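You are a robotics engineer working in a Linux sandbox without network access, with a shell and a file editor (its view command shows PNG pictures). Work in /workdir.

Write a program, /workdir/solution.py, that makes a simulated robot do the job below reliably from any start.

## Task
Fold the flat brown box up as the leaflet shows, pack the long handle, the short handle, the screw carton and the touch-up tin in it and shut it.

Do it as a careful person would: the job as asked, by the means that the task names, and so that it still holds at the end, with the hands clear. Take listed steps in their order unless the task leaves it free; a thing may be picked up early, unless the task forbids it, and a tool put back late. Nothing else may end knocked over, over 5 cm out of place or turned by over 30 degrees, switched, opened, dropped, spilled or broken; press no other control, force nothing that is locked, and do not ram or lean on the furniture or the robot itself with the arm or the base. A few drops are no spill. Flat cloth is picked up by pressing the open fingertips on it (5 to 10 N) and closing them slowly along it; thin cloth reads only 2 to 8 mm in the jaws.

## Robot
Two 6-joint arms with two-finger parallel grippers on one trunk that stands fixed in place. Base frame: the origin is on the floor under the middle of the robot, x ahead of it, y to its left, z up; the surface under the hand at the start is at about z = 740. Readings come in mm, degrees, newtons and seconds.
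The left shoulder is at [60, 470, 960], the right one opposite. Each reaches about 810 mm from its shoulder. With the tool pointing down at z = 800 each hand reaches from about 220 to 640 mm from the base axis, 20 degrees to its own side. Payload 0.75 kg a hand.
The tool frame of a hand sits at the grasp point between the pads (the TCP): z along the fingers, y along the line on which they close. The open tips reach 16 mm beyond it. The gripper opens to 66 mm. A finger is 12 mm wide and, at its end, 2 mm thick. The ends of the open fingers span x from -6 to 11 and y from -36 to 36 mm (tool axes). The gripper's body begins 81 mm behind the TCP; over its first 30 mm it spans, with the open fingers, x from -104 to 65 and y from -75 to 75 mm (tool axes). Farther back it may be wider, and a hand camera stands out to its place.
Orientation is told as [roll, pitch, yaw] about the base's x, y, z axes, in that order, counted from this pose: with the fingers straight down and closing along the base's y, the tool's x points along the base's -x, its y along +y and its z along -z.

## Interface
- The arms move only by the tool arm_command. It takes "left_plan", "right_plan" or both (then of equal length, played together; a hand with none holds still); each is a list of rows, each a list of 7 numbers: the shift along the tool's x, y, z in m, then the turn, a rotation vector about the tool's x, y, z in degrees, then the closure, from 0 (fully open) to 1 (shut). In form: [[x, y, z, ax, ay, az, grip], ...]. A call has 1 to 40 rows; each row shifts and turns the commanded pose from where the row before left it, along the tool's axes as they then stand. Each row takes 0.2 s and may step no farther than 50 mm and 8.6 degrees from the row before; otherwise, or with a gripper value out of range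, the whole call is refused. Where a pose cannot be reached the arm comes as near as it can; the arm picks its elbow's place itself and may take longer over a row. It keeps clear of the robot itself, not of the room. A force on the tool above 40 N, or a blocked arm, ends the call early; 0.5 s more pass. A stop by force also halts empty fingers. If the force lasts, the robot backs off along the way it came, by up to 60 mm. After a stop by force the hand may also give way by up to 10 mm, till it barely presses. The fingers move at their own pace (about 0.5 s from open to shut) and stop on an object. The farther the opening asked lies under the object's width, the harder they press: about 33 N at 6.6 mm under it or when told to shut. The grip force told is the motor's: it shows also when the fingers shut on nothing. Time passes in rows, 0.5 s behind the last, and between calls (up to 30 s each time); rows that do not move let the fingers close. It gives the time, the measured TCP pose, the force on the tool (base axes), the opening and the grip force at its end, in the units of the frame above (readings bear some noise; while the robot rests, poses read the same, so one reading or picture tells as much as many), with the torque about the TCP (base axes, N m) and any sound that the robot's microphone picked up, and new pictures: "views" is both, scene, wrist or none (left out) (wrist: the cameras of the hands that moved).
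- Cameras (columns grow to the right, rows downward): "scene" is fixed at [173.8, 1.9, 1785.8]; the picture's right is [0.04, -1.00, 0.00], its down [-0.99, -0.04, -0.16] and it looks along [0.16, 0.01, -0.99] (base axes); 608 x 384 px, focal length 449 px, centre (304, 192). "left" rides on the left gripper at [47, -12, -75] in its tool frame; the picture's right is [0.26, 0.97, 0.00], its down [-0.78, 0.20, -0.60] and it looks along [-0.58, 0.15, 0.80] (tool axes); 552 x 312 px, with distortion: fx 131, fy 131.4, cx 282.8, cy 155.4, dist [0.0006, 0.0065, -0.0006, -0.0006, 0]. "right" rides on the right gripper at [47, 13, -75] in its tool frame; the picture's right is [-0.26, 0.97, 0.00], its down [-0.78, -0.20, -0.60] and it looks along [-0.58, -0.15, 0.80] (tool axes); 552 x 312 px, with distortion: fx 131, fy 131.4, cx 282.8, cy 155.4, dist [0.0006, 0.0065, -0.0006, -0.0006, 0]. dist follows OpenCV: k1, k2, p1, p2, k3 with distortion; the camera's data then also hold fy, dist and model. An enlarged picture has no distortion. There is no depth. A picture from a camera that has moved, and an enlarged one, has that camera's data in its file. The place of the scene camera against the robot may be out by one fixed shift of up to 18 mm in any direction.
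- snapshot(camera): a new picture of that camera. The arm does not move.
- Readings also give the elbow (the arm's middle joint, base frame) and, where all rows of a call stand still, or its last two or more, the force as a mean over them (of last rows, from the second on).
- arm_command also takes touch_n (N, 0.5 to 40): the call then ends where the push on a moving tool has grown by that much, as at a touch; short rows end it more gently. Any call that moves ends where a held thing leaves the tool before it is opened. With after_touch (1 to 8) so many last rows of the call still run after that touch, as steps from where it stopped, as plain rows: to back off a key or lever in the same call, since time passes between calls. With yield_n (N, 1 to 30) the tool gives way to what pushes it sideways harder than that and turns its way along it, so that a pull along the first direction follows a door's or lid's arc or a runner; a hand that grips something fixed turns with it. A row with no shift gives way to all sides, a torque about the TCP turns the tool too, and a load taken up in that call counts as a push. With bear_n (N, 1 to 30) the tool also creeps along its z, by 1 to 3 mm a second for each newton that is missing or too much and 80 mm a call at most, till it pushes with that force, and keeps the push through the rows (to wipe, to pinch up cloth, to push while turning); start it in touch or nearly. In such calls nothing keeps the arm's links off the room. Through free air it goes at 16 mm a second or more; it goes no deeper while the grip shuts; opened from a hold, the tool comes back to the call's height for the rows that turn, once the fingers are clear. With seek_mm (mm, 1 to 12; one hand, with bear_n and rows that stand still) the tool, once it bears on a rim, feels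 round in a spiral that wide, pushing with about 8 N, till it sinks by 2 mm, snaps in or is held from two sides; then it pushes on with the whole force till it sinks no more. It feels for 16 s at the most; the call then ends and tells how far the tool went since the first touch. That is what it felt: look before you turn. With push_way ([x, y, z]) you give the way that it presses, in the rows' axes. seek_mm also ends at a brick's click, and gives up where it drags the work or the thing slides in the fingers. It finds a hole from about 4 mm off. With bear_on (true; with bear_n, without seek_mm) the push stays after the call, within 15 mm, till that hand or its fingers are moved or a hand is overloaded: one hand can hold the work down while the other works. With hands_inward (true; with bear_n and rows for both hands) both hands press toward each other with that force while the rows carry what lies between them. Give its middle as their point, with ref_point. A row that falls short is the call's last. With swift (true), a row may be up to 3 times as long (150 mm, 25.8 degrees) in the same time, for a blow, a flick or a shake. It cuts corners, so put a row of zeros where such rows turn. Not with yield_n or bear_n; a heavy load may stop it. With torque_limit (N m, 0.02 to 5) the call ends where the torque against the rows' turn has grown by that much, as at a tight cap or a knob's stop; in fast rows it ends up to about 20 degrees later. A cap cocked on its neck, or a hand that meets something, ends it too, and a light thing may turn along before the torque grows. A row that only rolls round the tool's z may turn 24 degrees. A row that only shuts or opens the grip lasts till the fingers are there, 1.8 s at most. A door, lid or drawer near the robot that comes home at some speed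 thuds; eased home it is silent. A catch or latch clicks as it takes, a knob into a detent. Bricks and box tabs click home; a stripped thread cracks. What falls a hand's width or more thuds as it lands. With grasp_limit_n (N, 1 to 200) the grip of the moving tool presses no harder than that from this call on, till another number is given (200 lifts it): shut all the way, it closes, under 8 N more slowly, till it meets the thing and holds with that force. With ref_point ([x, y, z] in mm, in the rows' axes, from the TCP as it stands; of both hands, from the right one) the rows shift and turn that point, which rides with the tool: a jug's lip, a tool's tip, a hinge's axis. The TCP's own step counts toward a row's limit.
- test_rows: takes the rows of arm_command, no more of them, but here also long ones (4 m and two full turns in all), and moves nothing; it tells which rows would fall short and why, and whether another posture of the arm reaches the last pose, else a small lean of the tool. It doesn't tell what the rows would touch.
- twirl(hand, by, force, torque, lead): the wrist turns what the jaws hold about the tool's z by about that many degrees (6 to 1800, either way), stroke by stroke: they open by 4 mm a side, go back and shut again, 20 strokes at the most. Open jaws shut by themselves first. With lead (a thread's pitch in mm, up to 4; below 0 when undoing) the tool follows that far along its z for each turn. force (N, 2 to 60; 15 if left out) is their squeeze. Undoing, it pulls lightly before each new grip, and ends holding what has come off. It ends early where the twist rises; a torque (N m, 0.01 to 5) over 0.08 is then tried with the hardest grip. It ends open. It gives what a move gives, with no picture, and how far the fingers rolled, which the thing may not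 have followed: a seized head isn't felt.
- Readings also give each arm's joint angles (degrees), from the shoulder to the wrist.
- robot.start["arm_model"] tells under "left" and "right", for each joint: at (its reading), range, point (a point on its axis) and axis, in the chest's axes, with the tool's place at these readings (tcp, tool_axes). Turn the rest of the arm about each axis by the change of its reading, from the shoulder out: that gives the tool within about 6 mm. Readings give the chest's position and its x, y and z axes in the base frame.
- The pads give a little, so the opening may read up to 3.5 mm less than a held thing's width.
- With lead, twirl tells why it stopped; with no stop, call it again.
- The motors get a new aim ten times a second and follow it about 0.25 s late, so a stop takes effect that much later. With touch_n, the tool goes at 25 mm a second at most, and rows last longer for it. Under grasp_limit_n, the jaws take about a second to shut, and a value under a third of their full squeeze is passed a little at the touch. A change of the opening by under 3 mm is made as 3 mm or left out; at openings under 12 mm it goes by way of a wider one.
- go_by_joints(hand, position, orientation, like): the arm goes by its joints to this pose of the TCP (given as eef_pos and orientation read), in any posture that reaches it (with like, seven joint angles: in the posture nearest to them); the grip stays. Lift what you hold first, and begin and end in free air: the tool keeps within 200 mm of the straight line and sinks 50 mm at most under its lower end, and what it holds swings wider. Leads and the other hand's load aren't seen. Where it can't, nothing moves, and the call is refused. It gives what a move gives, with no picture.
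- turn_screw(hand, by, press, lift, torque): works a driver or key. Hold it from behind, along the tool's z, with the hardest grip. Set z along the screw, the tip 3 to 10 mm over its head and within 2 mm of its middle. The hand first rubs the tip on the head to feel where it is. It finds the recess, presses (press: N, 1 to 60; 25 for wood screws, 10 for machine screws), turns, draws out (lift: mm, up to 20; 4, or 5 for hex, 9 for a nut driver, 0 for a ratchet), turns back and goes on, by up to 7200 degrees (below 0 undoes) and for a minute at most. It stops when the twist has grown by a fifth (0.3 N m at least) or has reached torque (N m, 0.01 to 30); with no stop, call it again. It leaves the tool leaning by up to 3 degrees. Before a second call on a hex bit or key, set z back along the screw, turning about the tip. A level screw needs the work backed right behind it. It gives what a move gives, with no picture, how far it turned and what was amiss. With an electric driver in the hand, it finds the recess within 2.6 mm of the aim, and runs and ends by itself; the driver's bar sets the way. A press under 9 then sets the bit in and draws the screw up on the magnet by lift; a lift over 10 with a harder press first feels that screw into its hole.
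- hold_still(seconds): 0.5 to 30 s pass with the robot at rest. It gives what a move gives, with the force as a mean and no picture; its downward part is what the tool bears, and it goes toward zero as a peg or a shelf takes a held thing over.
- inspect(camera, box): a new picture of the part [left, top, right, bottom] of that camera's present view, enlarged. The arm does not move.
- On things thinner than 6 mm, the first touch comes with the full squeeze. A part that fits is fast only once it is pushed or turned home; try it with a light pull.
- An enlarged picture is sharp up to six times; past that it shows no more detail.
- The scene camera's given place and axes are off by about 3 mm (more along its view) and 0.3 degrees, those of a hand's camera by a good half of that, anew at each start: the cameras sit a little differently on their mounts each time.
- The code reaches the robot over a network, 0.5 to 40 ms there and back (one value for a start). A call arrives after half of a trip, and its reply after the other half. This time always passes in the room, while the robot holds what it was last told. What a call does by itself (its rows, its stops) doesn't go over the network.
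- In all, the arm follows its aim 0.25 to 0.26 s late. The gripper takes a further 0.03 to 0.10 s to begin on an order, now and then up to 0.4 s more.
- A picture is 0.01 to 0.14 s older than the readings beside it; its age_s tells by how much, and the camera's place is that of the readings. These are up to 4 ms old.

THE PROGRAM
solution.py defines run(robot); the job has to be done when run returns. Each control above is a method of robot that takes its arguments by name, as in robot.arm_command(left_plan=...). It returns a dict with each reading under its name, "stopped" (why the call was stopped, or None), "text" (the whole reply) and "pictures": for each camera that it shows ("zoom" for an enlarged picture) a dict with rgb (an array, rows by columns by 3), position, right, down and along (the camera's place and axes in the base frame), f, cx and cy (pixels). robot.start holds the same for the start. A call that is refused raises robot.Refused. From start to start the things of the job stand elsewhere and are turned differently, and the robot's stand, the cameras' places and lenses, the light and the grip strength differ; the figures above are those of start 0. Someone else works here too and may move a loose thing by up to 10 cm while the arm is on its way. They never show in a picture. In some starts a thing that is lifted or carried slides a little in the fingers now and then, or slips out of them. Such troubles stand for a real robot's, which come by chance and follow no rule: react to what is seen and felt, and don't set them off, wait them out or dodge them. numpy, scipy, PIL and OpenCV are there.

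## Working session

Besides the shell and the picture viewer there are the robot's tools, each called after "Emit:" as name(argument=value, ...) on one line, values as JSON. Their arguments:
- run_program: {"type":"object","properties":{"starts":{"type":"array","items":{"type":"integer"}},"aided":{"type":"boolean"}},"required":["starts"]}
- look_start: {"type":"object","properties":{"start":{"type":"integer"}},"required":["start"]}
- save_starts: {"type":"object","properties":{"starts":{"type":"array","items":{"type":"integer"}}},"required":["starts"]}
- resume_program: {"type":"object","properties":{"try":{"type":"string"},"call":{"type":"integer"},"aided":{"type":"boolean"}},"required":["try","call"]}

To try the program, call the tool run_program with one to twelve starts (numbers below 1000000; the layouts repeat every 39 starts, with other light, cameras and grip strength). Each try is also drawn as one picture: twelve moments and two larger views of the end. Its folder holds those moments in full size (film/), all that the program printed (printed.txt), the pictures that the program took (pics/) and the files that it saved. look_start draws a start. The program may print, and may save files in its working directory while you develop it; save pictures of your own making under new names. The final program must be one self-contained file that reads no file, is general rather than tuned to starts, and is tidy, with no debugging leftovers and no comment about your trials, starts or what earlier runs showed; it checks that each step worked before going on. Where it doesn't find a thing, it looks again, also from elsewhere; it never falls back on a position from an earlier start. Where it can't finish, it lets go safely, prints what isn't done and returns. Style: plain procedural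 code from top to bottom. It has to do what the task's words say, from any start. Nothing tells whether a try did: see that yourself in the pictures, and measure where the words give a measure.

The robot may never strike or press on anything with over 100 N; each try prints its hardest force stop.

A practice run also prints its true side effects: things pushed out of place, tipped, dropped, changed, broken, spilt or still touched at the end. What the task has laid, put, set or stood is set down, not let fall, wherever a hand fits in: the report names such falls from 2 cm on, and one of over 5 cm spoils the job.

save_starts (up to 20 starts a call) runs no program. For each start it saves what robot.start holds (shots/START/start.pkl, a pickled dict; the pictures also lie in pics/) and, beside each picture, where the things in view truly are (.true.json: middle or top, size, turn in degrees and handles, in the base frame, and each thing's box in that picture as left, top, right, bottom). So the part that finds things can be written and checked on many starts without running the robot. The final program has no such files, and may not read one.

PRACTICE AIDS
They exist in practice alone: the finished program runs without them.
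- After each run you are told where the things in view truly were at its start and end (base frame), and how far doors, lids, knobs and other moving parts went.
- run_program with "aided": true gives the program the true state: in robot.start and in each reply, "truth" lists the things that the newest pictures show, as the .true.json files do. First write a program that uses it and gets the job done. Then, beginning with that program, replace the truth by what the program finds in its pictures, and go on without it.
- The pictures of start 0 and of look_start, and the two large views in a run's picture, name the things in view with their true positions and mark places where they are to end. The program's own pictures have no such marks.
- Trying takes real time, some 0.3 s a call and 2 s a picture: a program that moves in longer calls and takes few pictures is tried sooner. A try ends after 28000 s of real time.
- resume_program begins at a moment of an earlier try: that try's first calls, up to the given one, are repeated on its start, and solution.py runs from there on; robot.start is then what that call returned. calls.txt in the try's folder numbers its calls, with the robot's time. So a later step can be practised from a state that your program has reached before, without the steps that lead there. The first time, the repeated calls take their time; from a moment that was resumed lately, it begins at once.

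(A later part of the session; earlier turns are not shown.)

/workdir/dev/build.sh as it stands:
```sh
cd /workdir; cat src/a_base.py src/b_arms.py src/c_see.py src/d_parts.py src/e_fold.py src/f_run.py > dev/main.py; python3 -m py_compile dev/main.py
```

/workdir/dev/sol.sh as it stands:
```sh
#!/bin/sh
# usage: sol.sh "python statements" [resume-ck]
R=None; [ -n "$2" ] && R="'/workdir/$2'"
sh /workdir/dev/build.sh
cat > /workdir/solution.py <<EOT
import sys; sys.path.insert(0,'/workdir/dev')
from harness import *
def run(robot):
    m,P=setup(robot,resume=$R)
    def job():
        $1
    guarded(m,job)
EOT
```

```bash
cd /workdir; cat src/e_fold.py
```

```text
# ---------------------------------------------------------------- placing the box

# For each kind of work: the best y for the box; how far from its middle the hands work toward the trunk, and between
# which v; how far the table has to back it there; and how far the sides and the wings reach toward the leaflet.
NEEDS = {'near side': (30, 114, (30, 30), 132, 158, 146), 'far side': (30, 100, (30, 30), 105, 160, 192),
         'ears': (30, 108, (-90, 110), 105, 150, 146), 'tray': (-50, 121, (20, 225), 132, 110, 146)}


def drawback(place, work):
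    """How badly a place suits this work: the box should lie clear of the trunk, the table's edge and the leaflet."""
    best_y, inward, ends, backed, side, wing = NEEDS[work]
    x, y, yaw = place
    u, v, _ = relative(place, placed(state['leaflet'], np.linspace(LEAFLET[0], LEAFLET[2], 85))).T
    reach = np.interp(v, [-200, -150, 150, 190, 300, 360], [105, side, side, 146, wing, wing - 50])
    on_leaflet = (reach - u)[(v > -200) & (v < 360)].max(initial=0)
    nearest = placed(place, [(-inward, end, 0) for end in ends])[:, 0].min()
    too_near = max(0, state['trunk'] - nearest, state['edge'] + backed - inward - nearest)
    awkward = max(x - 398, .3 * (386 - x), 0) + .4 * abs(y - best_y) + abs(yaw) * (.6 + .06 * abs(yaw))
    return 1.5 * on_leaflet + 4 * too_near + awkward


def work_place(work):
    places = [(x, NEEDS[work][0], yaw) for x in range(356, 431, 2) for yaw in range(-12, 13)]
    return np.array(min(places, key=lambda place: drawback(place, work)), float)


def fingertip(hand, place, spot, push):
    """A waypoint for the shut fingertips at a spot on the box, leaning toward the shoulder as far as needed."""
    point = placed(place, spot)
    bearing = np.degrees(np.arctan2(*(point - shoulder(hand))[1::-1]))
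    lean = np.degrees(np.arcsin(np.clip((np.linalg.norm((point - shoulder(hand))[:2]) - 560) / 216, .15, .75)))
    rotation = rot(z=bearing) @ rot(y=-lean) @ DOWN
    return waypoint(point - [0, 0, TABLE], rotation, 0, 0, push, place=(0, 0, 0))


def slide_blank(goal):
    """Press the box down with a fingertip of each hand and slide it to the goal."""
    start, spots = box['place'], {}
    for hand, v in (('left', 240), ('right', -115 if box['angles']['front wall'] < 5 else -35)):
        u = min(range(-80, 81, 10), key=lambda u: abs(placed(start, [u, v, 0])[0] - 370) + abs(u) / 4)
        spots[hand] = np.array([u, v, 3.0])

    def both(place, rise=0, press=0, drag=0):
        ways = {}
        for hand, spot in spots.items():
            travel = placed(goal, spot) - placed(start, spot)
            push = drag * travel / max(np.linalg.norm(travel), 5) - [0, 0, press]
            ways[hand] = fingertip(hand, place, spot + [0, 0, rise], push)
        return ways

    def follow(points, **options):
        go([point['left'] for point in points], [point['right'] for point in points], **options)

    follow([both(start, 80), both(start, 30), both(start, 8)], step=20, turn=8)
    follow([both(start), both(start, 0, 8)], step=3)
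    follow([both(start + (goal - start) * share, 0, 8, 4) for share in [*np.linspace(0, 1, 6), 1, 1, 1]], step=8)
    follow([both(goal, 0, 4), both(goal), both(goal, 15), both(goal, 70)], step=15)
    box['place'] = goal


def front_wall_grip(gap, rise=0, push=(0, 0, 0)):
    return along([0, -88, 22 + rise], gap=gap, push=push)


def take_front_wall():
    """Grip the front wall lightly: a hard pinch works its tabs out of their slots."""
    go(right=[front_wall_grip(44, 60), front_wall_grip(44)] + [front_wall_grip(0)] * 4, step=15, grasp_limit_n=14)


def leave_front_wall():
    go(right=[front_wall_grip(0)] * 2 + [front_wall_grip(44)] * 2 + [front_wall_grip(44, 60)], step=12)


def carry_tray(goal):
    """Take the folded tray by its front wall and slide it to the goal."""
    take_front_wall()
    box['place'] = goal
    leave_front_wall()


# ---------------------------------------------------------------- sides and wings

def crease_near_side():
    """The right hand holds the near side down while a left fingertip lifts the opposite edge of the flat box."""
    def hold(rise, push=(0, 0, 0)):
        return across('right', [-110, 30, 3 + rise], 2, 28, push=push)

    def edge(angle, away=0, rise=0, push=(0, 0, 0)):
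        (c, s), length = cos_sin(angle), 250.2 + away
        return across('left', [length * c + 1.5 * s - 101.5, 30, 1.5 + length * s - 1.5 * c + rise], 5 - .8 * angle, 28,
                      1, 66, push)

    def lift(angle, force):
        c, s = cos_sin(angle)
        return edge(angle, push=force * np.array([-c - .29 * s, 0, .29 * c - s]))

    firm = hold(0, (5, 0, -16))
    go([edge(0, 5, 70), edge(0, 5, 8)], [hold(70), hold(8)], step=15)
    go([edge(0, 5), edge(0, 5, push=(0, 0, -3)), edge(0, push=(-7, 0, -2))],
       [hold(0), hold(0, (4, 0, -16)), firm], step=3)
    go([lift(angle, 7) for angle in [*np.linspace(0, 46, 14)[1:], *[46] * 10]], [firm], step=10)
    shares = np.linspace(1, 0, 7)[1:]
    lowering = [lift(22 + 24 * share, 1 + 6 * share) for share in shares]
    easing = [hold(0, (5 * share, 0, -8 - 8 * share)) for share in shares]
    go(lowering + [edge(22, 15), edge(22, 15), edge(10, 15, 30), edge(10, 15, 70)],
       easing + [hold(0, (0, 0, -6)), hold(10), hold(50)], step=15)
    box['angles']['near side'] = 21


def tip_up(grip, hold):
    """Tip the box up by a wall and lower it again, while the other hand holds a panel down.

    grip(angle, gap, rise) and hold(rise, press) give the waypoints of the two hands.
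    """
    angles = np.linspace(0, 56, 12)
    up, down = angles[1:], angles[-2::-1]
    easing = [hold(np.interp(angle, [0, 25], [14, 3]), np.interp(angle, [20, 40], [0, 1])) for angle in down]
    return [([grip(0, 44, 70), grip(0, 44, 35), grip(0, 44)], [hold(70), hold(8), hold(0)]),
            ([grip(0, 44), grip(0), grip(0)], [hold(0, 1)]),
            ([grip(angle) for angle in up] + [grip(56)] * 8, [hold(4 * cos_sin(angle)[1], 1) for angle in up]),
            ([grip(angle) for angle in down] + [grip(0), grip(0, 40), grip(0, 40, 70)],
             easing + [hold(20), hold(60), hold(70)])]


def crease_sideways(s, kind):
    """The left hand holds a side or a wing down while the right tips the box up by the opposite side wall."""
    hinge, v, lean, grip_v = {'side': (101.5, 30, 28, 30), 'wing': (97, 225, 20, 20)}[kind]

    def hold(rise, press=0):
        return across('left', [s * (hinge + 9), v, 3 + rise], 4 * s, lean, push=(0, 0, -9 * press))

    def grip(angle, gap=0, rise=0):
        c, k = cos_sin(angle)
        return across('right', [s * (103 - 204.5 * c + 20 * k), grip_v, 204.5 * k + 20 * c + rise],
                      s * max(.7 * angle, 5 * s), gap=gap)

    for gripping, holding in tip_up(grip, hold):
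        go(holding, gripping, step=12)
    box['angles'][f'{END[s]} {kind}'] = 21


def fold_over(s, kind):
    """Fold a creased side or wing as far inward as it goes, while the other hand anchors the box."""
    hinge, length, v = {'side': (101.5, 47.2, 30), 'wing': (97, 39.3, 200)}[kind]
    pusher, holder = ('right', 'left') if s < 0 else ('left', 'right')

    def pad(angle, away=0, rise=0, force=0):
        (c, k), below = cos_sin(angle), np.interp(angle, [45, 90], [8, 12])
        radius, drop = (length, below) if angle < 90 else (length - below, 0)
        point = [s * (hinge + radius * c + 1.5 * k + away), v, max(radius * k + 1.5 - 1.5 * c - drop, 5) + rise]
        c, k = cos_sin(max(angle - 90, 0))
        lean = np.interp(angle, [25, 70], [5, 28]) if s < 0 else 28     # upright, the gripper passes over the trunk
        return across(pusher, point, -s * np.interp(angle, [90, 150], [2, -20]), lean, s, 66,
                      (-s * force * c, 0, -force * k))

    def anchor(against=0, rise=0, press=16):
        if s < 0:
            return across(holder, [hinge + 8.5, v, 3 + rise], 0, 28, push=(-.6 * against, 0, -press))
        return across(holder, [-hinge, v, 16 + rise], 5, 28, gap=0 if press else 44,
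                      push=(.55 * against, 0, -press / 2))

    go(**{pusher: [pad(16, 9, 70), pad(16, 9, 8)], holder: [anchor(0, 70, 0), anchor(0, 8, 0)]}, step=15)
    go(**{pusher: [pad(16, 9), pad(16, 9), pad(16, 2)], holder: [anchor(0, 0, 0), anchor()]}, step=3)
    force = 8
    for start, end in ((16, 40), (40, 65), (65, 100), (100, 140), (140, 178)):
        angles = np.linspace(start, end, 6)
        go(**{pusher: [pad(angle, force=force) for angle in angles],
              holder: [anchor(force * cos_sin(max(angle - 90, 0))[0]) for angle in angles]}, step=4)
        c, k = cos_sin(max(end - 90, 0))
        force = np.clip(force + .6 * lag_of(pusher) @ [s * c, 0, k], 3, 14)
    go(**{pusher: [pad(180, force=10)] * 12, holder: [anchor()]})
    go(**{pusher: [pad(angle) for angle in np.linspace(165, 85, 6)]}, step=8)
    go(**{pusher: [pad(85, 20), pad(85, 20, 60)], holder: [anchor(0, 0, 0), anchor(0, 70, 0)]}, step=10)
    box['angles'][f'{END[s]} {kind}'] = 84 if kind == 'side' else 96


def floor_hold(hand, u, v, rise, press=0):
    return along([u, v, 3 + rise], 30 * SIDE[hand], push=(0, 0, -press))


# ---------------------------------------------------------------- ears and front wall

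def fold_ear(s, which):
    """Sweep an ear inward with one open finger, low down, while the other hand holds the floor."""
    e, pusher, holder = (-1, 'right', 'left') if which == 'front' else (1, 'left', 'right')

    def pad(angle, rise=0, force=0, away=0, inward=0):
        (c, k), radius = cos_sin(angle), np.interp(angle, [80, 120], [38, 42]) - inward
        behind = np.interp(angle, [0, 90, 130, 170], [2, 7, 8, 10])
        point = [s * (102 - radius * k + behind * c + away), e * (93 + radius * c + behind * k),
                 np.interp(angle, [80, 120], [8, 28]) + rise]
        return across(pusher, point, s * min(angle / 6, 5), 24, s, 66, (-s * c * force, -e * k * force, 0))

    holding = [floor_hold(holder, -35 * s, -5 * e, *step) for step in ((70,), (8,), (3,), (0,), (0, 16))]
    go(**{pusher: [pad(0, rise, away=17, inward=46) for rise in (70, 45, 0)], holder: holding[:3]}, step=15)
    go(**{holder: holding[3:]}, step=3)
    angles = [*np.linspace(0, 90, 9)[1:], *np.linspace(90, 162, 9)]
    go(**{pusher: [pad(0, away=8, inward=30), pad(0)] + [pad(angle, force=2.5) for angle in angles]}, step=6)
    go(**{pusher: [pad(163, force=2)] * 8 + [pad(150), pad(130), pad(110), pad(100, 45)]}, step=8)
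    go(**{holder: holding[3::-1]}, step=15)
    box['angles'][f'{END[s]} {which} ear'] = 88


def pinch_back_ear(s):
    """Pinch a back ear flat against its side, so that it stays out of the back wall's way."""
    def jaws(v, inward, outward, rise=0):
        middle = s * (101.5 + (outward - inward) / 2)
        return across('left', [middle, v, 16 + rise], -3, 24, gap=max(0, inward + outward))

    holding = [floor_hold('right', -35 * s, -5, *step) for step in ((70,), (8,), (3,), (0,), (0, 16))]
    go([jaws(118, 36, 18, 70), jaws(118, 36, 18, 50)], holding, step=12)
    sweep = [jaws(118, 36, 18), jaws(95, 36, 18), jaws(80, 34, 16), jaws(67, 26, 11), jaws(57, 15, 6)]
    go(sweep + [jaws(55, 1, -1)] * 12, step=8)
    go(sweep[:1:-1] + [jaws(85, 34, 16, 55)], step=10, rubbing=True)
    go(right=holding[3::-1], step=15)
    box['angles'].update({f'{END[s]} side': 88, f'{END[s]} back ear': 93})


def crease_front():
    """The right hand holds the front wall down while the left tips the box up by its near side."""
    def hold(rise, press=0):
        return floor_hold('right', 0, -101, rise, 14 * press)

    def grip(angle, gap=0, rise=0):
        c, k = cos_sin(angle)
        return across('left', [-104, 120 * c - 21 * k - 88, 120 * k + 21 * c + rise], -3, 35 - angle / 2, gap=gap)

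    for gripping, holding in tip_up(grip, hold):
        go(gripping, holding, step=12)
    box['angles']['front wall'] = 22


def roll_front():
    """Push the front wall up, roll the inner wall over the ears, pinch it home and press its tabs into their slots.

    Meanwhile the left hand holds the far side upright, which stops the wall from being pushed in over the floor.
    """
    def hold(press=0, against=0, gap=0, rise=0):
        return across('left', [101.5, 36 + .4 * rise, 16 + rise], -3, 28, gap=gap, push=(0, -against, -press))

    def inner_pad(v, z, tilt, gap, push=(0, 0, 0)):
        return along([56, v, z], -tilt, 1, gap, push)

    def raising(angle, away=0, rise=0, force=0):
        c, s = cos_sin(angle)
        return inner_pad(-93.5 - 100.3 * c - 1.5 * s - away, 100.3 * s - 8.5 - 1.5 * c + rise,
                         np.interp(angle, [20, 90], [22, 12]), np.interp(angle, [55, 90], [0, 44]), (0, force, 0))

    def backing(angle, away=0, rise=0, force=0):
        c, s = cos_sin(angle)
        return along([56, -93 - 39 * c - away, 39 * s + rise], -70, -1, 66, (0, force, 0))

    def rolling(slope):
        """The pad on the inner wall, when that points this far below the level."""
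        (c, s), (top_c, top_s) = cos_sin(slope), cos_sin(np.interp(slope, [-90, -10], [5, 50]))
        v = -91.5 + 6.3 * top_s + 37.5 * c + np.interp(slope, [-90, 0, 90], [-3.5, 0, 1.5])
        z = 49.5 + 6.3 * top_c - 37.5 * s + 1.5 * c
        force = np.interp(slope, [-90, -50, 0, 25, 60], [4.5, 6, 6.5, 5.5, 0])
        if sprung and slope < 8:
            tilt = np.degrees(np.arctan2(z - 39, v + 93))
            return inner_pad(v, z, tilt, np.hypot(z - 39, v + 93), (0, np.interp(slope, [-30, 8], [4, 2]), -force * c))
        gap = max(44 * (slope < 0), v + np.interp(slope, [0, 12], [102, 92]))
        return inner_pad(v, z, np.interp(slope, [30, 70], [12, 0]), gap, (0, -force * min(s, 0), -force * c))

    def pinch(tilt=0, press=0, z=14):
        return along([56, -88, z], tilt, push=(0, 0, -press))

    def ridge(rise, press=0):
        return across('left', [-72, -83, 53 + rise], -13, 22, push=(0, 0, -press))

    # Half rolled, the wall is too limp to be pushed up by its edge; then the outer finger backs it.
    stands, bend = box['angles']['front wall'], box['angles']['wall top'] + box['angles']['inner wall']
    sprung = stands + 1.5 * bend > 90
    lift, start, away, slope = (backing, min(stands, 50), 35, -60) if sprung else (raising, 14, 10, -90)
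    state['clicks'] = 0
    go([hold(gap=44, rise=rise) for rise in (70, 35, 0)], [lift(start, away, rise) for rise in (60, 10, 0)],
       step=15, grasp_limit_n=200)
    go([hold(gap=44), hold(), hold(), hold(12)], [lift(start, 8), lift(start, 3)], step=3)
    go([hold(12, 2)], [lift(angle, force=4) for angle in np.linspace(start, 90, 11)], step=6)
    for last in (-40, -15, 0, 15, 30, 45, 60, 90):
        if slope < last:
            go([hold(12, 5 * (last < 0))], [rolling(at) for at in np.linspace(slope, last, 6)], step=5, rubbing=True)
            box['angles'].update({'front wall': 52, 'wall top': 25 + .25 * last, 'inner wall': 25 + .25 * last})
            slope = last
        if lag_of('right')[2] > 27:
            raise Trouble('the inner wall does not go down')
    go(right=[pinch()] * 5, step=5, rubbing=True)
    for _ in range(8):      # if the tabs stick on the floor, working the jaws like a ratchet lifts them
        if gap_of('right') > 11 and not state['clicks']:
            go(right=[pinch(8, z=6)] * 3 + [pinch(4, z=18)] + [pinch(4 - gap_of('right'), z=18)] * 4 + [pinch()],
               turn=3, rubbing=True)
    if not 6.5 < gap_of('right') < 22 and not state['clicks']:
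        raise Trouble('the inner wall does not lie against the ears')
    go([hold(), hold(gap=40), hold(gap=40), hold(gap=40, rise=60),
        across('left', [-15, 45, 75], -8), ridge(35), ridge(5)], step=15, rubbing=True)
    for press in (16, 20, 22, 22):
        if not state['clicks']:
            go([ridge(2)], [pinch(-5), pinch(), pinch(), pinch()], turn=3, rubbing=True, grasp_limit_n=200)
            go([ridge(0), ridge(0, 8), ridge(0, 8)] + [ridge(0, press)] * 4, [pinch()] * 3 + [pinch(0, 8)],
               step=3, rubbing=True, grasp_limit_n=14)
        for tilts, limit in (((-6, -6), 14), ((-6, -6, -6, 0, 6, 6, 6), 200), ((0, 0, 0), 14)):
            if not state['clicks']:     # the ratchet worked the other way drags the inner wall down
                go([ridge(0, press - 2)], [pinch(tilt, 6) for tilt in tilts], turn=3, rubbing=True, grasp_limit_n=limit)
    if state['clicks']:
        box['angles'].update(ROLLED)
    go([ridge(0), ridge(30), ridge(70)], [pinch()], rubbing=True)
    go(right=[stay('right', 50), stay('right', 50), stay('right', 50, rise=70)])


def seat_front():
    """Press the front wall's ridge down, so that the tabs sit deep in their slots."""
    def ridge(rise, press=0):
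        return across('right', [0, -89, 52 + rise], 0, 4, push=(0, 0, -press))

    go(right=[ridge(50), ridge(6)], turn=8)
    go(right=[ridge(0, press) for press in (0, 12, 18, 22) for _ in range(5)], step=3)
    go(right=[ridge(0), ridge(60)], step=15)


# ---------------------------------------------------------------- flap and lid

def fold_flap():
    """The right hand tips the box so that the flap comes off the table; the left takes it and bends it up."""
    def wall(tip):
        c, k = cos_sin(tip)
        return along([0, 5 * c - 22 * k - 93, 5 * k + 22 * c], -tip)

    def flap(tip, angle, gap=0, away=0, push=(0, 0, 0)):
        (c, k), (flap_c, flap_k) = cos_sin(.92 * tip), cos_sin(angle)
        return along([0, 404.7 * c - 93 + (11 + away) * flap_c, 404.7 * k + 1.5 + (11 + away) * flap_k], 90 - angle,
                     gap=gap, push=push)

    go([along([0, 330, 184], 30, gap=66)], grasp_limit_n=200)
    take_front_wall()
    go([along([0, 400, 184], 45, gap=66), flap(16, 30, 66, 60)], [wall(8), wall(16)], step=20)
    go([flap(16, 30, 66)] * 2 + [flap(16, 30)] * 3, step=10)
    tips = np.linspace(16, 0, 7)[1:]
    go([flap(tip, 75 - tip * 45 / 16) for tip in tips], [wall(tip) for tip in tips], step=10)
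    go([flap(0, angle, push=(0, 0, -3)) for angle in (90, 110, 130, 130, 130, 130, 130)])
    go([flap(0, 105), flap(0, 80), flap(0, 78, 30), flap(0, 78, 30), flap(0, 78, 30, 60)], step=12)
    leave_front_wall()
    box['angles']['flap'] = 67


def on_lid(back, lid, distance, height):
    """The point (u = 0) at this distance from the lid's hinge and height over its inner face's plane."""
    (back_c, back_s), (c, s) = cos_sin(back), cos_sin(back + lid)
    return np.array([0, 91.5 + 48 * back_c + distance * c - height * s, 1.5 + 48 * back_s + distance * s + height * c])


def crease_lid():
    """Lift the lid by a wing, so that it stays high enough for a finger to get under it."""
    def wing(angle, gap=0, away=0):
        point = on_lid(.85 * angle, .15 * angle, 95, 18 + away) + [-95, 0, 0]
        return across('left', point, 5, 25 - .7 * angle, gap=gap)

    take_front_wall()
    go([wing(0, 40, 70), wing(0, 40), wing(0, 40)], step=15)
    go([wing(0)] * 9, [front_wall_grip(0, push=(0, 0, -6))], grasp_limit_n=15)
    go([wing(angle) for angle in [*np.linspace(0, 78, 14)[1:], *[78] * 12]], step=12)
    go([wing(65), wing(50), wing(38), wing(32, 30), wing(32, 30), wing(32, 30, 60)], step=12, grasp_limit_n=200)
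    leave_front_wall()
    box['angles']['back wall'] = 22


def raise_lid():
    """Get a finger behind the lid, push the back wall upright and bend the lid over until it hangs above the tray."""
    def behind(back, lid, distance, away=0):
        point = on_lid(back, lid, distance, -1.5 - away)
        return along([0, point[1], max(point[2], 50)], np.interp(back + lid, [30, 90, 150], [72, 42, 50]))

    back, lid = box['angles']['back wall'], box['angles']['lid']
    take_front_wall()
    go([along([0, 360, 220], 30, gap=0), behind(back, lid, 225, 35), behind(back, lid, 148, 25)], step=20)
    go([behind(back + (90 - back) * share, lid + 10 * share, np.interp(share, [.4, 1], [148, 95]))
        for share in np.linspace(0, 1, 11)], [front_wall_grip(0, push=(0, 0, -6))], step=10)
    go(right=[front_wall_grip(40), front_wall_grip(40), front_wall_grip(40, 40), along([0, -130, 70], -25, gap=40),
              along([0, -104, 12], -35), along([0, -97, 12], -35)], step=15)
    go([behind(90, angle, 85) for angle in np.linspace(min(lid + 12, 60), 60, 9)], step=8)
    if lag_of('left')[2] > 15:
        raise Trouble('the lid does not go down')


def tuck_flap():
    """With one right finger on the lid and the other pushing the flap in, shut the lid; the left backs the box."""
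    def jaws(ajar, inward, gap, tilt, against=0, press=0, rise=0):
        return along(on_lid(90, 90 - ajar, 172.2 - inward, -1.5) + [0, 0, rise], tilt, 1, gap, (0, against, -press))

    def backing(away, z=38, against=0):
        return along([0, 94 + away, z], 25, push=(0, -against, 0))

    go(right=[along([0, -125, 20], -30), along([0, -125, 150], -10, gap=66), jaws(32, 28, 66, -4, rise=22),
              jaws(32, 28, 66, -4, rise=3), jaws(23, 28, 66, -4)], step=12)
    go([along([0, 45, 125], 45), backing(14, 90), backing(14), backing(2), backing(0)], step=12)
    go(right=[jaws(18, 28, 66, -4)], step=5)
    force = 7
    go([backing(0, against=force)], [jaws(18, 46, 44, -4, force)] * 2, step=3, rubbing=True)
    force = np.clip(force - lag_of('right')[1], 2, 14)
    go([backing(0, against=force)], [jaws(18, 46, 44, -4, force)] * 3 + [jaws(8, 46, 44, -14, force, 2)] * 4,
       step=3, rubbing=True)
    go([backing(0, against=1)], [jaws(7, 46, 66, -6, 0, 3)] * 2, step=3, rubbing=True)
    go([backing(0, against=3)], [jaws(0, 46, 66, 0, 0, press) for press in (3, 10, 16) for _ in range(3)],
       step=5, rubbing=True)
    go([backing(6)], [jaws(0, 46, 66, 0), jaws(0, 46, 66, 0, rise=15)], step=5, rubbing=True)
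    go([backing(15, 90), backing(60, 160)], [jaws(0, 46, 66, 0, rise=70)], rubbing=True)


def shut_lid():
    raise_lid()
    tuck_flap()
    box['angles'].update({'back wall': 90, 'lid': 90, 'flap': 88, 'near wing': 90, 'far wing': 90})
```

```bash
cd /workdir; cat src/f_run.py
```

```text
# ---------------------------------------------------------------- the job

def attempt(action, arguments=(), changed=()):
    """Do something to the box, come clear of it whatever happens and look at it. Tells if the moves ran through."""
    smooth = True
    try:
        action(*arguments)
    except Trouble as trouble:
        print(f'{action.__name__}: {trouble}')
        state['trunk'] += 7 * (str(trouble) == TRUNK)
        smooth = False
        let_go()
    look_at_box(*changed)
    return smooth


def bring_box():
    """Slide the box to a place that suits the present work, unless it is seen to lie well enough."""
    work = state['work']
    for slack in (17, 27, 40):
        goal = work_place(work)
        if drawback(box['place'], work) < drawback(goal, work) + slack:
            return
        attempt(carry_tray if box['angles']['front wall'] > LATCHED else slide_blank, [goal])


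def fold(panel, least, action, *arguments, carrying=(), leeway=0):
    """Repeat an action until the panel is seen to stand at this angle or more; carrying names others that it bends.

    A panel in shadow can look flatter than it is, so after each repeat it may fall short by another leeway.
    """
    for repeat in range(6):
        if box['angles'][panel] >= least - leeway * max(repeat - 1, 0):
            return
        bring_box()
        attempt(action, arguments, [panel, *carrying])
    if box['angles'][panel] < least - leeway * 5:
        raise Trouble(f'the {panel} stays at {box["angles"][panel]:.0f} degrees')


def raise_panel(s, kind):
    """Crease a side or a wing unless it is well on its way, and fold it over. A mere crease hardly shows."""
    panel = f'{END[s]} {kind}'
    if box['angles'][panel] < 48:
        smooth = attempt(*((crease_near_side, []) if panel == 'near side' else (crease_sideways, [s, kind])), [panel])
        if not smooth and box['angles'][panel] < 10:
            return
        bring_box()
    fold_over(s, kind)


def begin(robot):
    state.clear()
    state.update(robot=robot, reply=robot.start, scene=told_pose(robot.start['pictures']['scene']), adrift=False,
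                 clicks=0, balks=0, failed=[], work='near side', trunk=256)
    box.update(place=np.zeros(3), angles=dict.fromkeys(PANELS, 0.0))
    packed.clear()
    for hand in SIDE:
        position, rotation = forward(hand, read_joints(hand))
        axes, eye = told_pose(robot.start['pictures'][hand])
        arms[hand] = {'offsets': np.zeros(6), 'gap': 66,
                      'camera axes': rotation.T @ axes, 'camera': (eye - position) @ rotation}
        come_to_rest(hand, read_joints(hand), (position, rotation))


def get_ready():
    for hand, s in SIDE.items():
        swing(hand, np.array([300, s * 450, 1000.0]), rot(z=-s * 90) @ DOWN)
    if not any(calibrate(higher) for higher in (40, 0, 20)):
        raise Trouble('the cameras could not be calibrated on the flat box')
    survey()
    places = [work_place(work) + [0, 80 * (work == 'tray'), 0] for work in NEEDS]
    clear_the_way(swept([box['place'], places[0]]) | swept(places))
    look_at_box()
    bring_box()
    if not calibrate():
        calibrate()
    look_at_box()


def fold_sides():
    for s, end in END.items():
        state['work'] = f'{end} side'
        fold(f'{end} side', 74, raise_panel, s, 'side', leeway=4)


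def fold_ears():
    """Fold each ear in, and once more if it is seen to stick out when all are done."""
    state['work'] = 'ears'
    for first_round in (True, False):
        for which in ('front', 'back'):
            for s, end in END.items():
                if first_round:
                    box['angles'][f'{end} {which} ear'] = 0
                fold(f'{end} {which} ear', 45, fold_ear, s, which)


def latch_front():
    """Roll the front wall over unless it is seen to stand, and press it home. Handling can make it spring open."""
    fold('front wall', LATCHED, roll_front, carrying=('wall top', 'inner wall'))
    attempt(seat_front)


def fold_front():
    fold('front wall', 12, crease_front)
    latch_front()
    for s in END:
        attempt(pinch_back_ear, [s])


def fold_wings():
    state['work'] = 'tray'
    for s, end in END.items():
        fold(f'{end} wing', 80, raise_panel, s, 'wing', leeway=4)


def fold_lid_flap():
    latch_front()
    fold('flap', 45, fold_flap)
    latch_front()


def pack_parts():
    """Pack the parts one by one, until each is seen in its slot. One that slips is taken up again where it fell."""
    survey()
    for _ in range(3):
        if len(packed) < len(PARTS):
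            for name in PARTS:
                for _ in range(4):
                    if name not in packed and parts[name] is not None:
                        bring_box()
                        shift_part(name, footprint(box_at(box['place'], box['angles']), 45), into_box=True)
            survey()
    missing = [name for name, place in parts.items() if name not in packed and (place is None or not in_tray(place))]
    if missing:
        raise Trouble('could not pack the ' + ' and the '.join(missing))


def shut_box():
    for _ in range(5):
        bring_box()
        creased = box['angles']['back wall'] + box['angles']['lid'] > 14
        attempt(shut_lid if creased else crease_lid, [], ['back wall', 'lid'])
        if box['angles']['back wall'] + box['angles']['lid'] > 168:
            return
    raise Trouble('the lid does not stay shut')


JOB = (('getting the flat box into place', get_ready), ('folding the sides up', fold_sides),
       ('folding the ears in', fold_ears), ('rolling the front wall over', fold_front),
       ('folding the wings up', fold_wings), ('folding the flap up', fold_lid_flap),
       ('packing the parts', pack_parts), ('shutting the lid', shut_box))


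def run(robot):
    begin(robot)
    for number, (_, stage) in enumerate(JOB):
        try:
            stage()
        except (Trouble, robot.Refused) as trouble:
            let_go()
            print(f'Stopped: {trouble}. Not done: ' + ', '.join(task for task, _ in JOB[number:]) + '.')
            return
    print('The box is folded, packed and shut.')
```

```bash
cd /workdir; sh dev/sol.sh "m.run(P)"; cat solution.py; cat dev/brief.sh
```

```text
import sys; sys.path.insert(0,'/workdir/dev')
from harness import *
def run(robot):
    m,P=setup(robot,resume=None)
    def job():
        m.run(P)
    guarded(m,job)
#!/bin/sh
# brief.sh NNN : troubles and low confidences of a batch
for d in /workdir/runs/$1_start*; do echo "== ${d##*/}"; grep '^#!' $d/out.txt | grep -v 'held thing left' | sed 's/ [lL]\[.*\]g[0-9/]* / /; s/; the commanded.*//' | cut -c1-170; grep '^# ' $d/out.txt | awk '$3=="look_at_box" && $NF<0.85 {printf "%s:%s ",$2,$NF} END{print ""}'; done
```

Emit:
run_program(starts=[244,250,282,290], aided=true)

```text
start 244: the program ran to its end; ended at 458 s after 153 calls; force stops 0; side effects: none; picture: runs/104_start244/film.png
truly, at the start (base frame, mm): flat brown box middle [279.0, 131.0, 741.0], turned -20.0 degrees; long handle middle [227.0, -133.0, 748.0], turned 15.0 degrees; flat brown box inside top [280.0, 132.0, 743.0], turned -20.0 degrees; short handle middle [375.0, -159.0, 748.0], turned 99.0 degrees; screw carton middle [520.0, -169.0, 750.0], turned -21.0 degrees; touch-up tin middle [371.0, -315.0, 751.0], turned 135.0 degrees; flat brown box right side middle [397.0, 87.0, 741.0], turned to 0.0 degrees (shut 90.0, open 0.0); flat brown box right front ear middle [356.0, -23.0, 741.0], turned to -0.0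 degrees (shut 90.0, open 0.0); flat brown box front wall middle [239.0, 22.0, 741.0], turned to -0.0 degrees (shut 90.0, open 0.0); flat brown box wall top middle [229.0, -4.0, 741.0], turned to -0.0 degrees (shut 90.0, open 0.0); flat brown box right back ear middle [437.0, 195.0, 741.0], turned to 0.0 degrees (shut 90.0, open 0.0); flat brown box back wall middle [319.0, 239.0, 741.0], turned to -0.0 degrees (shut 90.0, open 0.0); flat brown box inner wall middle [220.0, -29.0, 741.0], turned to 0.0 degrees (shut 90.0, open 0.0); leaflet middle [622.0, 131.0, 873.0], turned -89.0 degrees; flat brown box left side middle [161.0, 174.0, 741.0], turned to 0.0 degrees (shut 90.0, open 0.0); flat brown box left back ear middle [201.0, 282.0, 741.0], turned to 0.0 degrees (shut 90.0, open 0.0)
truly, at the end (base frame, mm): flat brown box middle [279.0, 131.0, 741.0], turned -20.0 degrees; long handle middle [227.0, -133.0, 748.0], turned 15.0 degrees; flat brown box inside top [280.0, 132.0, 743.0], turned -20.0 degrees; short handle middle [375.0, -159.0, 748.0], turned 99.0 degrees; screw carton middle [520.0, -169.0, 750.0], turned -21.0 degrees; touch-up tin middle [371.0, -315.0, 751.0], turned 135.0 degrees; flat brown box lid middle [357.0, 343.0, 741.0], turned to 0.0 degrees (shut 90.0, open 0.0); flat brown box lid flap middle [394.0, 443.0, 741.0], turned to 0.0 degrees (shut 90.0, open 0.0); flat brown box left lid wing middle [250.0, 386.0, 741.0], turned to 0.0 degrees (shut 90.0, open 0.0); flat brown box back wall middle [319.0, 239.0, 741.0], turned to -0.0 degrees (shut 90.0, open 0.0); flat brown box right lid wing middle [467.0, 306.0, 741.0], turned to 0.0 degrees (shut 90.0, open 0.0); packed carton middle [715.0, -352.0, 890.0], turned -95.0 degrees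; flat brown box left back ear middle [201.0, 282.0, 741.0], turned to 0.0 degrees (shut 90.0, open 0.0); flat brown box right back ear middle [437.0, 195.0, 741.0], turned to 0.0 degrees (shut 90.0, open 0.0); packed carton middle [715.0, -360.0, 790.0], turned -86.0 degrees; flat brown box left side middle [161.0, 174.0, 741.0], turned to 0.0 degrees (shut 90.0, open 0.0)
truly, parts that move: flat brown box right side turns from 90 (shut) to 0 (open) degrees: 0 at the start, 0 to 0 on the way, 0 at the end; flat brown box right front ear turns from 90 (shut) to 0 (open) degrees: -0 at the start, -0 to -0 on the way, -0 at the end; flat brown box front wall turns from 90 (shut) to 0 (open) degrees: -0 at the start, -0 to -0 on the way, -0 at the end; flat brown box wall top turns from 90 (shut) to 0 (open) degrees: -0 at the start, -0 to -0 on the way, -0 at the end; flat brown box right back ear turns from 90 (shut) to 0 (open) degrees: 0 at the start, 0 to 0 on the way, 0 at the end; flat brown box back wall turns from 90 (shut) to 0 (open) degrees: -0 at the start, -0 to -0 on the way, -0 at the end; flat brown box inner wall turns from 90 (shut) to 0 (open) degrees: 0 at the start, 0 to 0 on the way, 0 at the end; flat brown box left side turns from 90 (shut) to 0 (open) degrees: 0 at the start, 0 to 0 on the way, 0 at the end

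start 250: the program ran to its end; ended at 1165 s after 955 calls; force stops 0; side effects: none; picture: runs/104_start250/film.png
truly, at the start (base frame, mm): flat brown box middle [434.0, 152.0, 741.0], turned -10.0 degrees; long handle middle [465.0, -144.0, 748.0], turned -118.0 degrees; flat brown box inside top [435.0, 154.0, 743.0], turned -10.0 degrees; short handle middle [222.0, -222.0, 748.0], turned -90.0 degrees; screw carton middle [366.0, -347.0, 750.0], turned -125.0 degrees; touch-up tin middle [563.0, -168.0, 751.0], turned 94.0 degrees; flat brown box left front ear middle [290.0, 59.0, 741.0], turned to -0.0 degrees (shut 90.0, open 0.0); flat brown box front wall middle [414.0, 38.0, 741.0], turned to -0.0 degrees (shut 90.0, open 0.0); flat brown box wall top middle [409.0, 11.0, 741.0], turned to -0.0 degrees (shut 90.0, open 0.0); flat brown box inner wall middle [404.0, -15.0, 741.0], turned to 0.0 degrees (shut 90.0, open 0.0); flat brown box left side middle [311.0, 175.0, 741.0], turned to 0.0 degrees (shut 90.0, open 0.0); flat brown box right front ear middle [537.0, 14.0, 741.0], turned to -0.0 degrees (shut 90.0, open 0.0); flat brown box right side middle [558.0, 130.0, 741.0], turned to 0.0 degrees (shut 90.0, open 0.0); flat brown box left back ear middle [331.0, 288.0, 741.0], turned to 0.0 degrees (shut 90.0, open 0.0); flat brown box back wall middle [455.0, 266.0, 741.0], turned to -0.0 degrees (shut 90.0, open 0.0); flat brown box right back ear middle [578.0, 243.0, 741.0], turned to 0.0 degrees (shut 90.0, open 0.0)
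truly, at the end (base frame, mm): flat brown box middle [393.0, -56.0, 741.0], turned -1.0 degrees; flat brown box inside top [393.0, -54.0, 743.0], turned -1.0 degrees; flat brown box wall top middle [392.0, -145.0, 790.0], turned to 83.8 degrees (shut 90.0, open 0.0); flat brown box front wall middle [392.0, -148.0, 766.0], turned to 89.4 degrees (shut 90.0, open 0.0); flat brown box inner wall middle [392.0, -141.0, 767.0], turned to 95.3 degrees (shut 90.0, open 0.0); flat brown box lid flap middle [392.0, -137.0, 768.0], turned to 87.2 degrees (shut 90.0, open 0.0); flat brown box lid middle [393.0, -50.0, 789.0], turned to 92.6 degrees (shut 90.0, open 0.0); flat brown box right lid wing middle [488.0, -54.0, 770.0], turned to 97.9 degrees (shut 90.0, open 0.0); flat brown box right side middle [495.0, -57.0, 766.0], turned to 89.6 degrees (shut 90.0, open 0.0); flat brown box left lid wing middle [298.0, -52.0, 770.0], turned to 94.2 degrees (shut 90.0, open 0.0); flat brown box left side middle [292.0, -55.0, 766.0], turned to 91.6 degrees (shut 90.0, open 0.0); flat brown box back wall middle [394.0, 36.0, 766.0], turned to 88.0 degrees (shut 90.0, open 0.0); flat brown box left back ear middle [320.0, 30.0, 765.0], turned to 95.8 degrees (shut 90.0, open 0.0); flat brown box right back ear middle [469.0, 29.0, 766.0], turned to 94.1 degrees (shut 90.0, open 0.0); packed carton middle [715.0, -352.0, 890.0], turned -95.0 degrees; packed carton middle [715.0, -360.0, 790.0], turned -86.0 degrees
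truly, parts that move: flat brown box left front ear turns from 90 (shut) to 0 (open) degrees: -0 at the start, -27.7 to 155.4 on the way, 89.6 at the end; flat brown box front wall turns from 90 (shut) to 0 (open) degrees: -0 at the start, -0 to 90.6 on the way, 89.4 at the end; flat brown box wall top turns from 90 (shut) to 0 (open) degrees: -0 at the start, -0 to 86.5 on the way, 83.8 at the end; flat brown box inner wall turns from 90 (shut) to 0 (open) degrees: 0 at the start, 0 to 111.3 on the way, 95.3 at the end; flat brown box left side turns from 90 (shut) to 0 (open) degrees: 0 at the start, 0 to 148.2 on the way, 91.6 at the end; flat brown box right front ear turns from 90 (shut) to 0 (open) degrees: -0 at the start, -19 to 149.9 on the way, 89.6 at the end; flat brown box right side turns from 90 (shut) to 0 (open) degrees: 0 at the start, 0 to 145 on the way, 89.6 at the end; flat brown box left back ear turns from 90 (shut) to 0 (open) degrees: 0 at the start, -27.8 to 172 on the way, 95.8 at the end

start 282: the program ran to its end; ended at 1135 s after 463 calls; force stops 0; side effects: none; picture: runs/104_start282/film.png
truly, at the start (base frame, mm): flat brown box middle [471.0, 275.0, 741.0], turned 35.0 degrees; long handle middle [373.0, -47.0, 748.0], turned -12.0 degrees; flat brown box inside top [470.0, 277.0, 743.0], turned 35.0 degrees; short handle middle [352.0, -220.0, 748.0], turned 117.0 degrees; screw carton middle [547.0, -28.0, 750.0], turned -130.0 degrees; touch-up tin middle [628.0, -207.0, 751.0], turned 72.0 degrees; flat brown box left side middle [369.0, 202.0, 741.0], turned to 0.0 degrees (shut 90.0, open 0.0); flat brown box left front ear middle [437.0, 107.0, 741.0], turned to -0.0 degrees (shut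 90.0, open 0.0); flat brown box left back ear middle [302.0, 296.0, 741.0], turned to 0.0 degrees (shut 90.0, open 0.0); flat brown box front wall middle [539.0, 181.0, 741.0], turned to -0.0 degrees (shut 90.0, open 0.0); flat brown box wall top middle [554.0, 159.0, 741.0], turned to -0.0 degrees (shut 90.0, open 0.0); flat brown box back wall middle [404.0, 369.0, 741.0], turned to -0.0 degrees (shut 90.0, open 0.0); flat brown box inner wall middle [570.0, 137.0, 741.0], turned to -0.0 degrees (shut 90.0, open 0.0); flat brown box left lid wing middle [244.0, 395.0, 741.0], turned to 0.0 degrees (shut 90.0, open 0.0); flat brown box lid middle [340.0, 459.0, 741.0], turned to -0.0 degrees (shut 90.0, open 0.0)
truly, at the end (base frame, mm): flat brown box middle [414.0, -62.0, 741.0], turned -2.0 degrees; flat brown box inside top [414.0, -60.0, 743.0], turned -2.0 degrees; flat brown box wall top middle [410.0, -151.0, 790.0], turned to 82.9 degrees (shut 90.0, open 0.0); flat brown box front wall middle [410.0, -154.0, 766.0], turned to 89.4 degrees (shut 90.0, open 0.0); flat brown box lid flap middle [410.0, -143.0, 770.0], turned to 87.7 degrees (shut 90.0, open 0.0); flat brown box inner wall middle [410.0, -147.0, 767.0], turned to 96.2 degrees (shut 90.0, open 0.0); flat brown box lid middle [414.0, -56.0, 789.0], turned to 92.1 degrees (shut 90.0, open 0.0); flat brown box right lid wing middle [508.0, -63.0, 771.0], turned to 98.2 degrees (shut 90.0, open 0.0); flat brown box right side middle [515.0, -66.0, 766.0], turned to 89.6 degrees (shut 90.0, open 0.0); flat brown box left lid wing middle [318.0, -55.0, 771.0], turned to 93.1 degrees (shut 90.0, open 0.0); flat brown box left side middle [313.0, -58.0, 766.0], turned to 91.5 degrees (shut 90.0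, open 0.0); flat brown box back wall middle [417.0, 30.0, 766.0], turned to 88.0 degrees (shut 90.0, open 0.0); flat brown box left back ear middle [343.0, 26.0, 765.0], turned to 96.3 degrees (shut 90.0, open 0.0); flat brown box right back ear middle [492.0, 21.0, 766.0], turned to 94.6 degrees (shut 90.0, open 0.0); leaflet middle [801.0, 247.0, 873.0], turned -81.0 degrees
truly, parts that move: flat brown box left side turns from 90 (shut) to 0 (open) degrees: 0 at the start, 0 to 147.8 on the way, 91.5 at the end; flat brown box left front ear turns from 90 (shut) to 0 (open) degrees: -0 at the start, -26.2 to 158 on the way, 89.6 at the end; flat brown box left back ear turns from 90 (shut) to 0 (open) degrees: 0 at the start, -26.5 to 172 on the way, 96.3 at the end; flat brown box front wall turns from 90 (shut) to 0 (open) degrees: -0 at the start, -0 to 90.6 on the way, 89.4 at the end; flat brown box wall top turns from 90 (shut) to 0 (open) degrees: -0 at the start, -0 to 86.4 on the way, 82.9 at the end; flat brown box back wall turns from 90 (shut) to 0 (open) degrees: -0 at the start, -2.8 to 90.8 on the way, 88 at the end; flat brown box inner wall turns from 90 (shut) to 0 (open) degrees: -0 at the start, -0 to 111.1 on the way, 96.2 at the end; flat brown box left lid wing turns from 90 (shut) to 0 (open) degrees: 0 at the start, 0 to 172 on the way, 93.1 at the end

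start 290: the program ran to its end; ended at 1036 s after 432 calls; force stops 0; side effects: none; picture: runs/104_start290/film.png
truly, at the start (base frame, mm): flat brown box middle [486.0, 228.0, 741.0], turned 14.0 degrees; long handle middle [484.0, -58.0, 748.0], turned 147.0 degrees; flat brown box inside top [485.0, 230.0, 743.0], turned 14.0 degrees; short handle middle [324.0, -216.0, 748.0], turned -40.0 degrees; screw carton middle [550.0, -249.0, 750.0], turned -170.0 degrees; touch-up tin middle [423.0, -240.0, 751.0], turned -53.0 degrees; flat brown box left front ear middle [391.0, 84.0, 741.0], turned to -0.0 degrees (shut 90.0, open 0.0); flat brown box left side middle [363.0, 198.0, 741.0], turned to 0.0 degrees (shut 90.0, open 0.0); flat brown box front wall middle [513.0, 115.0, 741.0], turned to -0.0 degrees (shut 90.0, open 0.0); flat brown box wall top middle [519.0, 89.0, 741.0], turned to -0.0 degrees (shut 90.0, open 0.0); flat brown box inner wall middle [525.0, 63.0, 741.0], turned to 0.0 degrees (shut 90.0, open 0.0); flat brown box left back ear middle [337.0, 311.0, 741.0], turned to 0.0 degrees (shut 90.0, open 0.0); flat brown box back wall middle [459.0, 340.0, 741.0], turned to -0.0 degrees (shut 90.0, open 0.0); flat brown box right front ear middle [635.0, 143.0, 741.0], turned to -0.0 degrees (shut 90.0, open 0.0); flat brown box right side middle [608.0, 257.0, 741.0], turned to 0.0 degrees (shut 90.0, open 0.0); flat brown box left lid wing middle [319.0, 424.0, 741.0], turned to 0.0 degrees (shut 90.0, open 0.0)
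truly, at the end (base frame, mm): flat brown box middle [394.0, -54.0, 741.0], turned -2.0 degrees; flat brown box inside top [394.0, -53.0, 743.0], turned -2.0 degrees; flat brown box wall top middle [391.0, -143.0, 790.0], turned to 83.8 degrees (shut 90.0, open 0.0); flat brown box front wall middle [391.0, -146.0, 766.0], turned to 89.4 degrees (shut 90.0, open 0.0); flat brown box lid flap middle [391.0, -135.0, 769.0], turned to 87.7 degrees (shut 90.0, open 0.0); flat brown box inner wall middle [391.0, -139.0, 767.0], turned to 95.3 degrees (shut 90.0, open 0.0); flat brown box lid middle [394.0, -48.0, 789.0], turned to 92.0 degrees (shut 90.0, open 0.0); flat brown box right lid wing middle [488.0, -54.0, 771.0], turned to 98.1 degrees (shut 90.0, open 0.0); flat brown box right side middle [495.0, -58.0, 766.0], turned to 89.6 degrees (shut 90.0, open 0.0); flat brown box left lid wing middle [298.0, -48.0, 771.0], turned to 92.7 degrees (shut 90.0, open 0.0); flat brown box left side middle [293.0, -51.0, 766.0], turned to 91.6 degrees (shut 90.0, open 0.0); flat brown box back wall middle [397.0, 38.0, 766.0], turned to 88.1 degrees (shut 90.0, open 0.0); flat brown box left back ear middle [322.0, 33.0, 765.0], turned to 96.9 degrees (shut 90.0, open 0.0); flat brown box right back ear middle [471.0, 29.0, 766.0], turned to 95.1 degrees (shut 90.0, open 0.0); leaflet middle [772.0, 137.0, 873.0], turned -95.0 degrees; packed carton middle [815.0, -252.0, 890.0], turned -95.0 degrees
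truly, parts that move: flat brown box left front ear turns from 90 (shut) to 0 (open) degrees: -0 at the start, -29.7 to 156.1 on the way, 89.6 at the end; flat brown box left side turns from 90 (shut) to 0 (open) degrees: 0 at the start, 0 to 149.2 on the way, 91.6 at the end; flat brown box front wall turns from 90 (shut) to 0 (open) degrees: -0 at the start, -0 to 90.6 on the way, 89.4 at the end; flat brown box wall top turns from 90 (shut) to 0 (open) degrees: -0 at the start, -0 to 87.2 on the way, 83.8 at the end; flat brown box inner wall turns from 90 (shut) to 0 (open) degrees: 0 at the start, 0 to 111 on the way, 95.3 at the end; flat brown box left back ear turns from 90 (shut) to 0 (open) degrees: 0 at the start, -30.1 to 172 on the way, 96.9 at the end; flat brown box back wall turns from 90 (shut) to 0 (open) degrees: -0 at the start, -3.1 to 90.8 on the way, 88.1 at the end; flat brown box right front ear turns from 90 (shut) to 0 (open) degrees: -0 at the start, -23.5 to 148.4 on the way, 89.6 at the end
```

```bash
cd /workdir; cat runs/104_start244/printed.txt | tail -20; grep '^#' runs/104_start244/out.txt | cut -c1-200 | head -50; sh dev/brief.sh 104; ls runs/104_start244
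```

```text
# 4 find_blank 2s [271.0 131.0 -20.2] err[-8.1 -0.1 -0.0]  sure 0.60
# 27 calibrate 9s True [284.7 130.9 -19.4] err[5.7 -0.1 0.8]  sure 1.00 [-0.4 0.2 0.2 -0.4 -1.3 -2.6] [1.8 1.4 -1.2 -5.4 -1.9 0.4] scene[17 -3 3]
# 36 survey 28s long  None short[386 -160]err[11 -1 0]z748 screw[529 -171]err[9 -2 -3]z750 touch[382 -318]err[12 -3 0]z751 edge192
#! Moving the long handle: the long handle was not found
# 40 look_at_box 1s [284.7 130.4 -19.4] err[5.7 -0.6 0.7]  sure 0.92
# 49 survey 27s long  None short[386 -160]err[11 -1 0]z748 screw[529 -171]err[9 -2 -1]z750 touch[382 -318]err[11 -3 0]z751 edge192
#! Moving the long handle: the long handle was not found
# 53 look_at_box 1s [284.7 130.4 -19.4] err[5.7 -0.6 0.7]  sure 0.91
# 62 survey 29s long  None short[386 -160]err[11 -1 0]z748 screw[530 -171]err[10 -2 2]z750 touch[382 -318]err[12 -3 0]z751 edge187
#! Moving the long handle: the long handle was not found
# 66 look_at_box 1s [284.7 130.4 -19.4] err[5.7 -0.6 0.7]  sure 0.89
# 75 survey 27s long  None short[386 -159]err[11 0 0]z748 screw[529 -171]err[9 -2 -1]z750 touch[382 -318]err[12 -3 0]z751 edge187
#! Moving the long handle: the long handle was not found
# 79 look_at_box 1s [284.7 130.4 -19.4] err[5.7 -0.6 0.7]  sure 0.92
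# 88 survey 25s long  None short[386 -160]err[11 -1 0]z748 screw[529 -170]err[9 -1 2]z750 touch[382 -318]err[12 -3 0]z751 edge190
#! Moving the long handle: the long handle was not found
# 92 look_at_box 1s [284.7 130.4 -19.4] err[5.7 -0.6 0.7]  sure 0.91
# 101 survey 24s long  None short[386 -160]err[11 -1 0]z748 screw[529 -171]err[9 -2 -1]z750 touch[382 -318]err[11 -3 0]z751 edge189
#! Moving the long handle: the long handle was not found
# 105 look_at_box 1s [284.7 130.4 -19.4] err[5.7 -0.6 0.7]  sure 0.90
# 114 survey 26s long  None short[386 -160]err[11 -1 0]z748 screw[529 -171]err[9 -2 -2]z750 touch[382 -318]err[12 -3 0]z751 edge191
#! Moving the long handle: the long handle was not found
# 118 look_at_box 1s [284.7 130.4 -19.4] err[5.7 -0.6 0.7]  sure 0.90
# 127 survey 26s long  None short[386 -160]err[11 -1 0]z748 screw[529 -171]err[9 -2 -1]z750 touch[382 -318]err[12 -3 0]z751 edge189
#! Moving the long handle: the long handle was not found
# 131 look_at_box 1s [284.7 130.4 -19.4] err[5.7 -0.6 0.7]  sure 0.87
# 140 survey 29s long  None short[386 -160]err[12 -1 0]z748 screw[529 -171]err[9 -2 -1]z750 touch[382 -318]err[12 -3 0]z751 edge189
#! Moving the long handle: the long handle was not found
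# 144 look_at_box 1s [284.7 130.4 -19.4] err[5.7 -0.6 0.7]  sure 0.93
# 153 survey 27s long  None short[386 -160]err[11 -1 0]z748 screw[529 -171]err[9 -2 -1]z750 touch[382 -318]err[12 -3 0]z751 edge188
#! Stopped: the parts could not be moved out of the way. Not done: getting the flat box into place, folding the sides up, folding the ears in, rolling the front wall over, folding the wings up, foldin
== 104_start244
#! Moving the long handle: the long handle was not found
#! Moving the long handle: the long handle was not found
#! Moving the long handle: the long handle was not found
#! Moving the long handle: the long handle was not found
#! Moving the long handle: the long handle was not found
#! Moving the long handle: the long handle was not found
#! Moving the long handle: the long handle was not found
#! Moving the long handle: the long handle was not found
#! Moving the long handle: the long handle was not found
#! Stopped: the parts could not be moved out of the way. Not done: getting the flat box into place, folding the sides up, folding the ears in, rolling the front wall over

== 104_start250
#! Moving the short handle: the short handle is not where it was
#! The box is folded, packed and shut.

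== 104_start282
#! The box is folded, packed and shut.

== 104_start290
#! The box is folded, packed and shut.

calls.txt
ck101.pkl
ck105.pkl
ck114.pkl
ck118.pkl
ck127.pkl
ck131.pkl
ck140.pkl
ck144.pkl
ck153.pkl
ck27.pkl
ck36.pkl
ck40.pkl
ck49.pkl
ck53.pkl
ck62.pkl
ck66.pkl
ck75.pkl
ck79.pkl
ck88.pkl
ck92.pkl
data.pkl
film
film.png
out.txt
pics
printed.txt
solution.py
```

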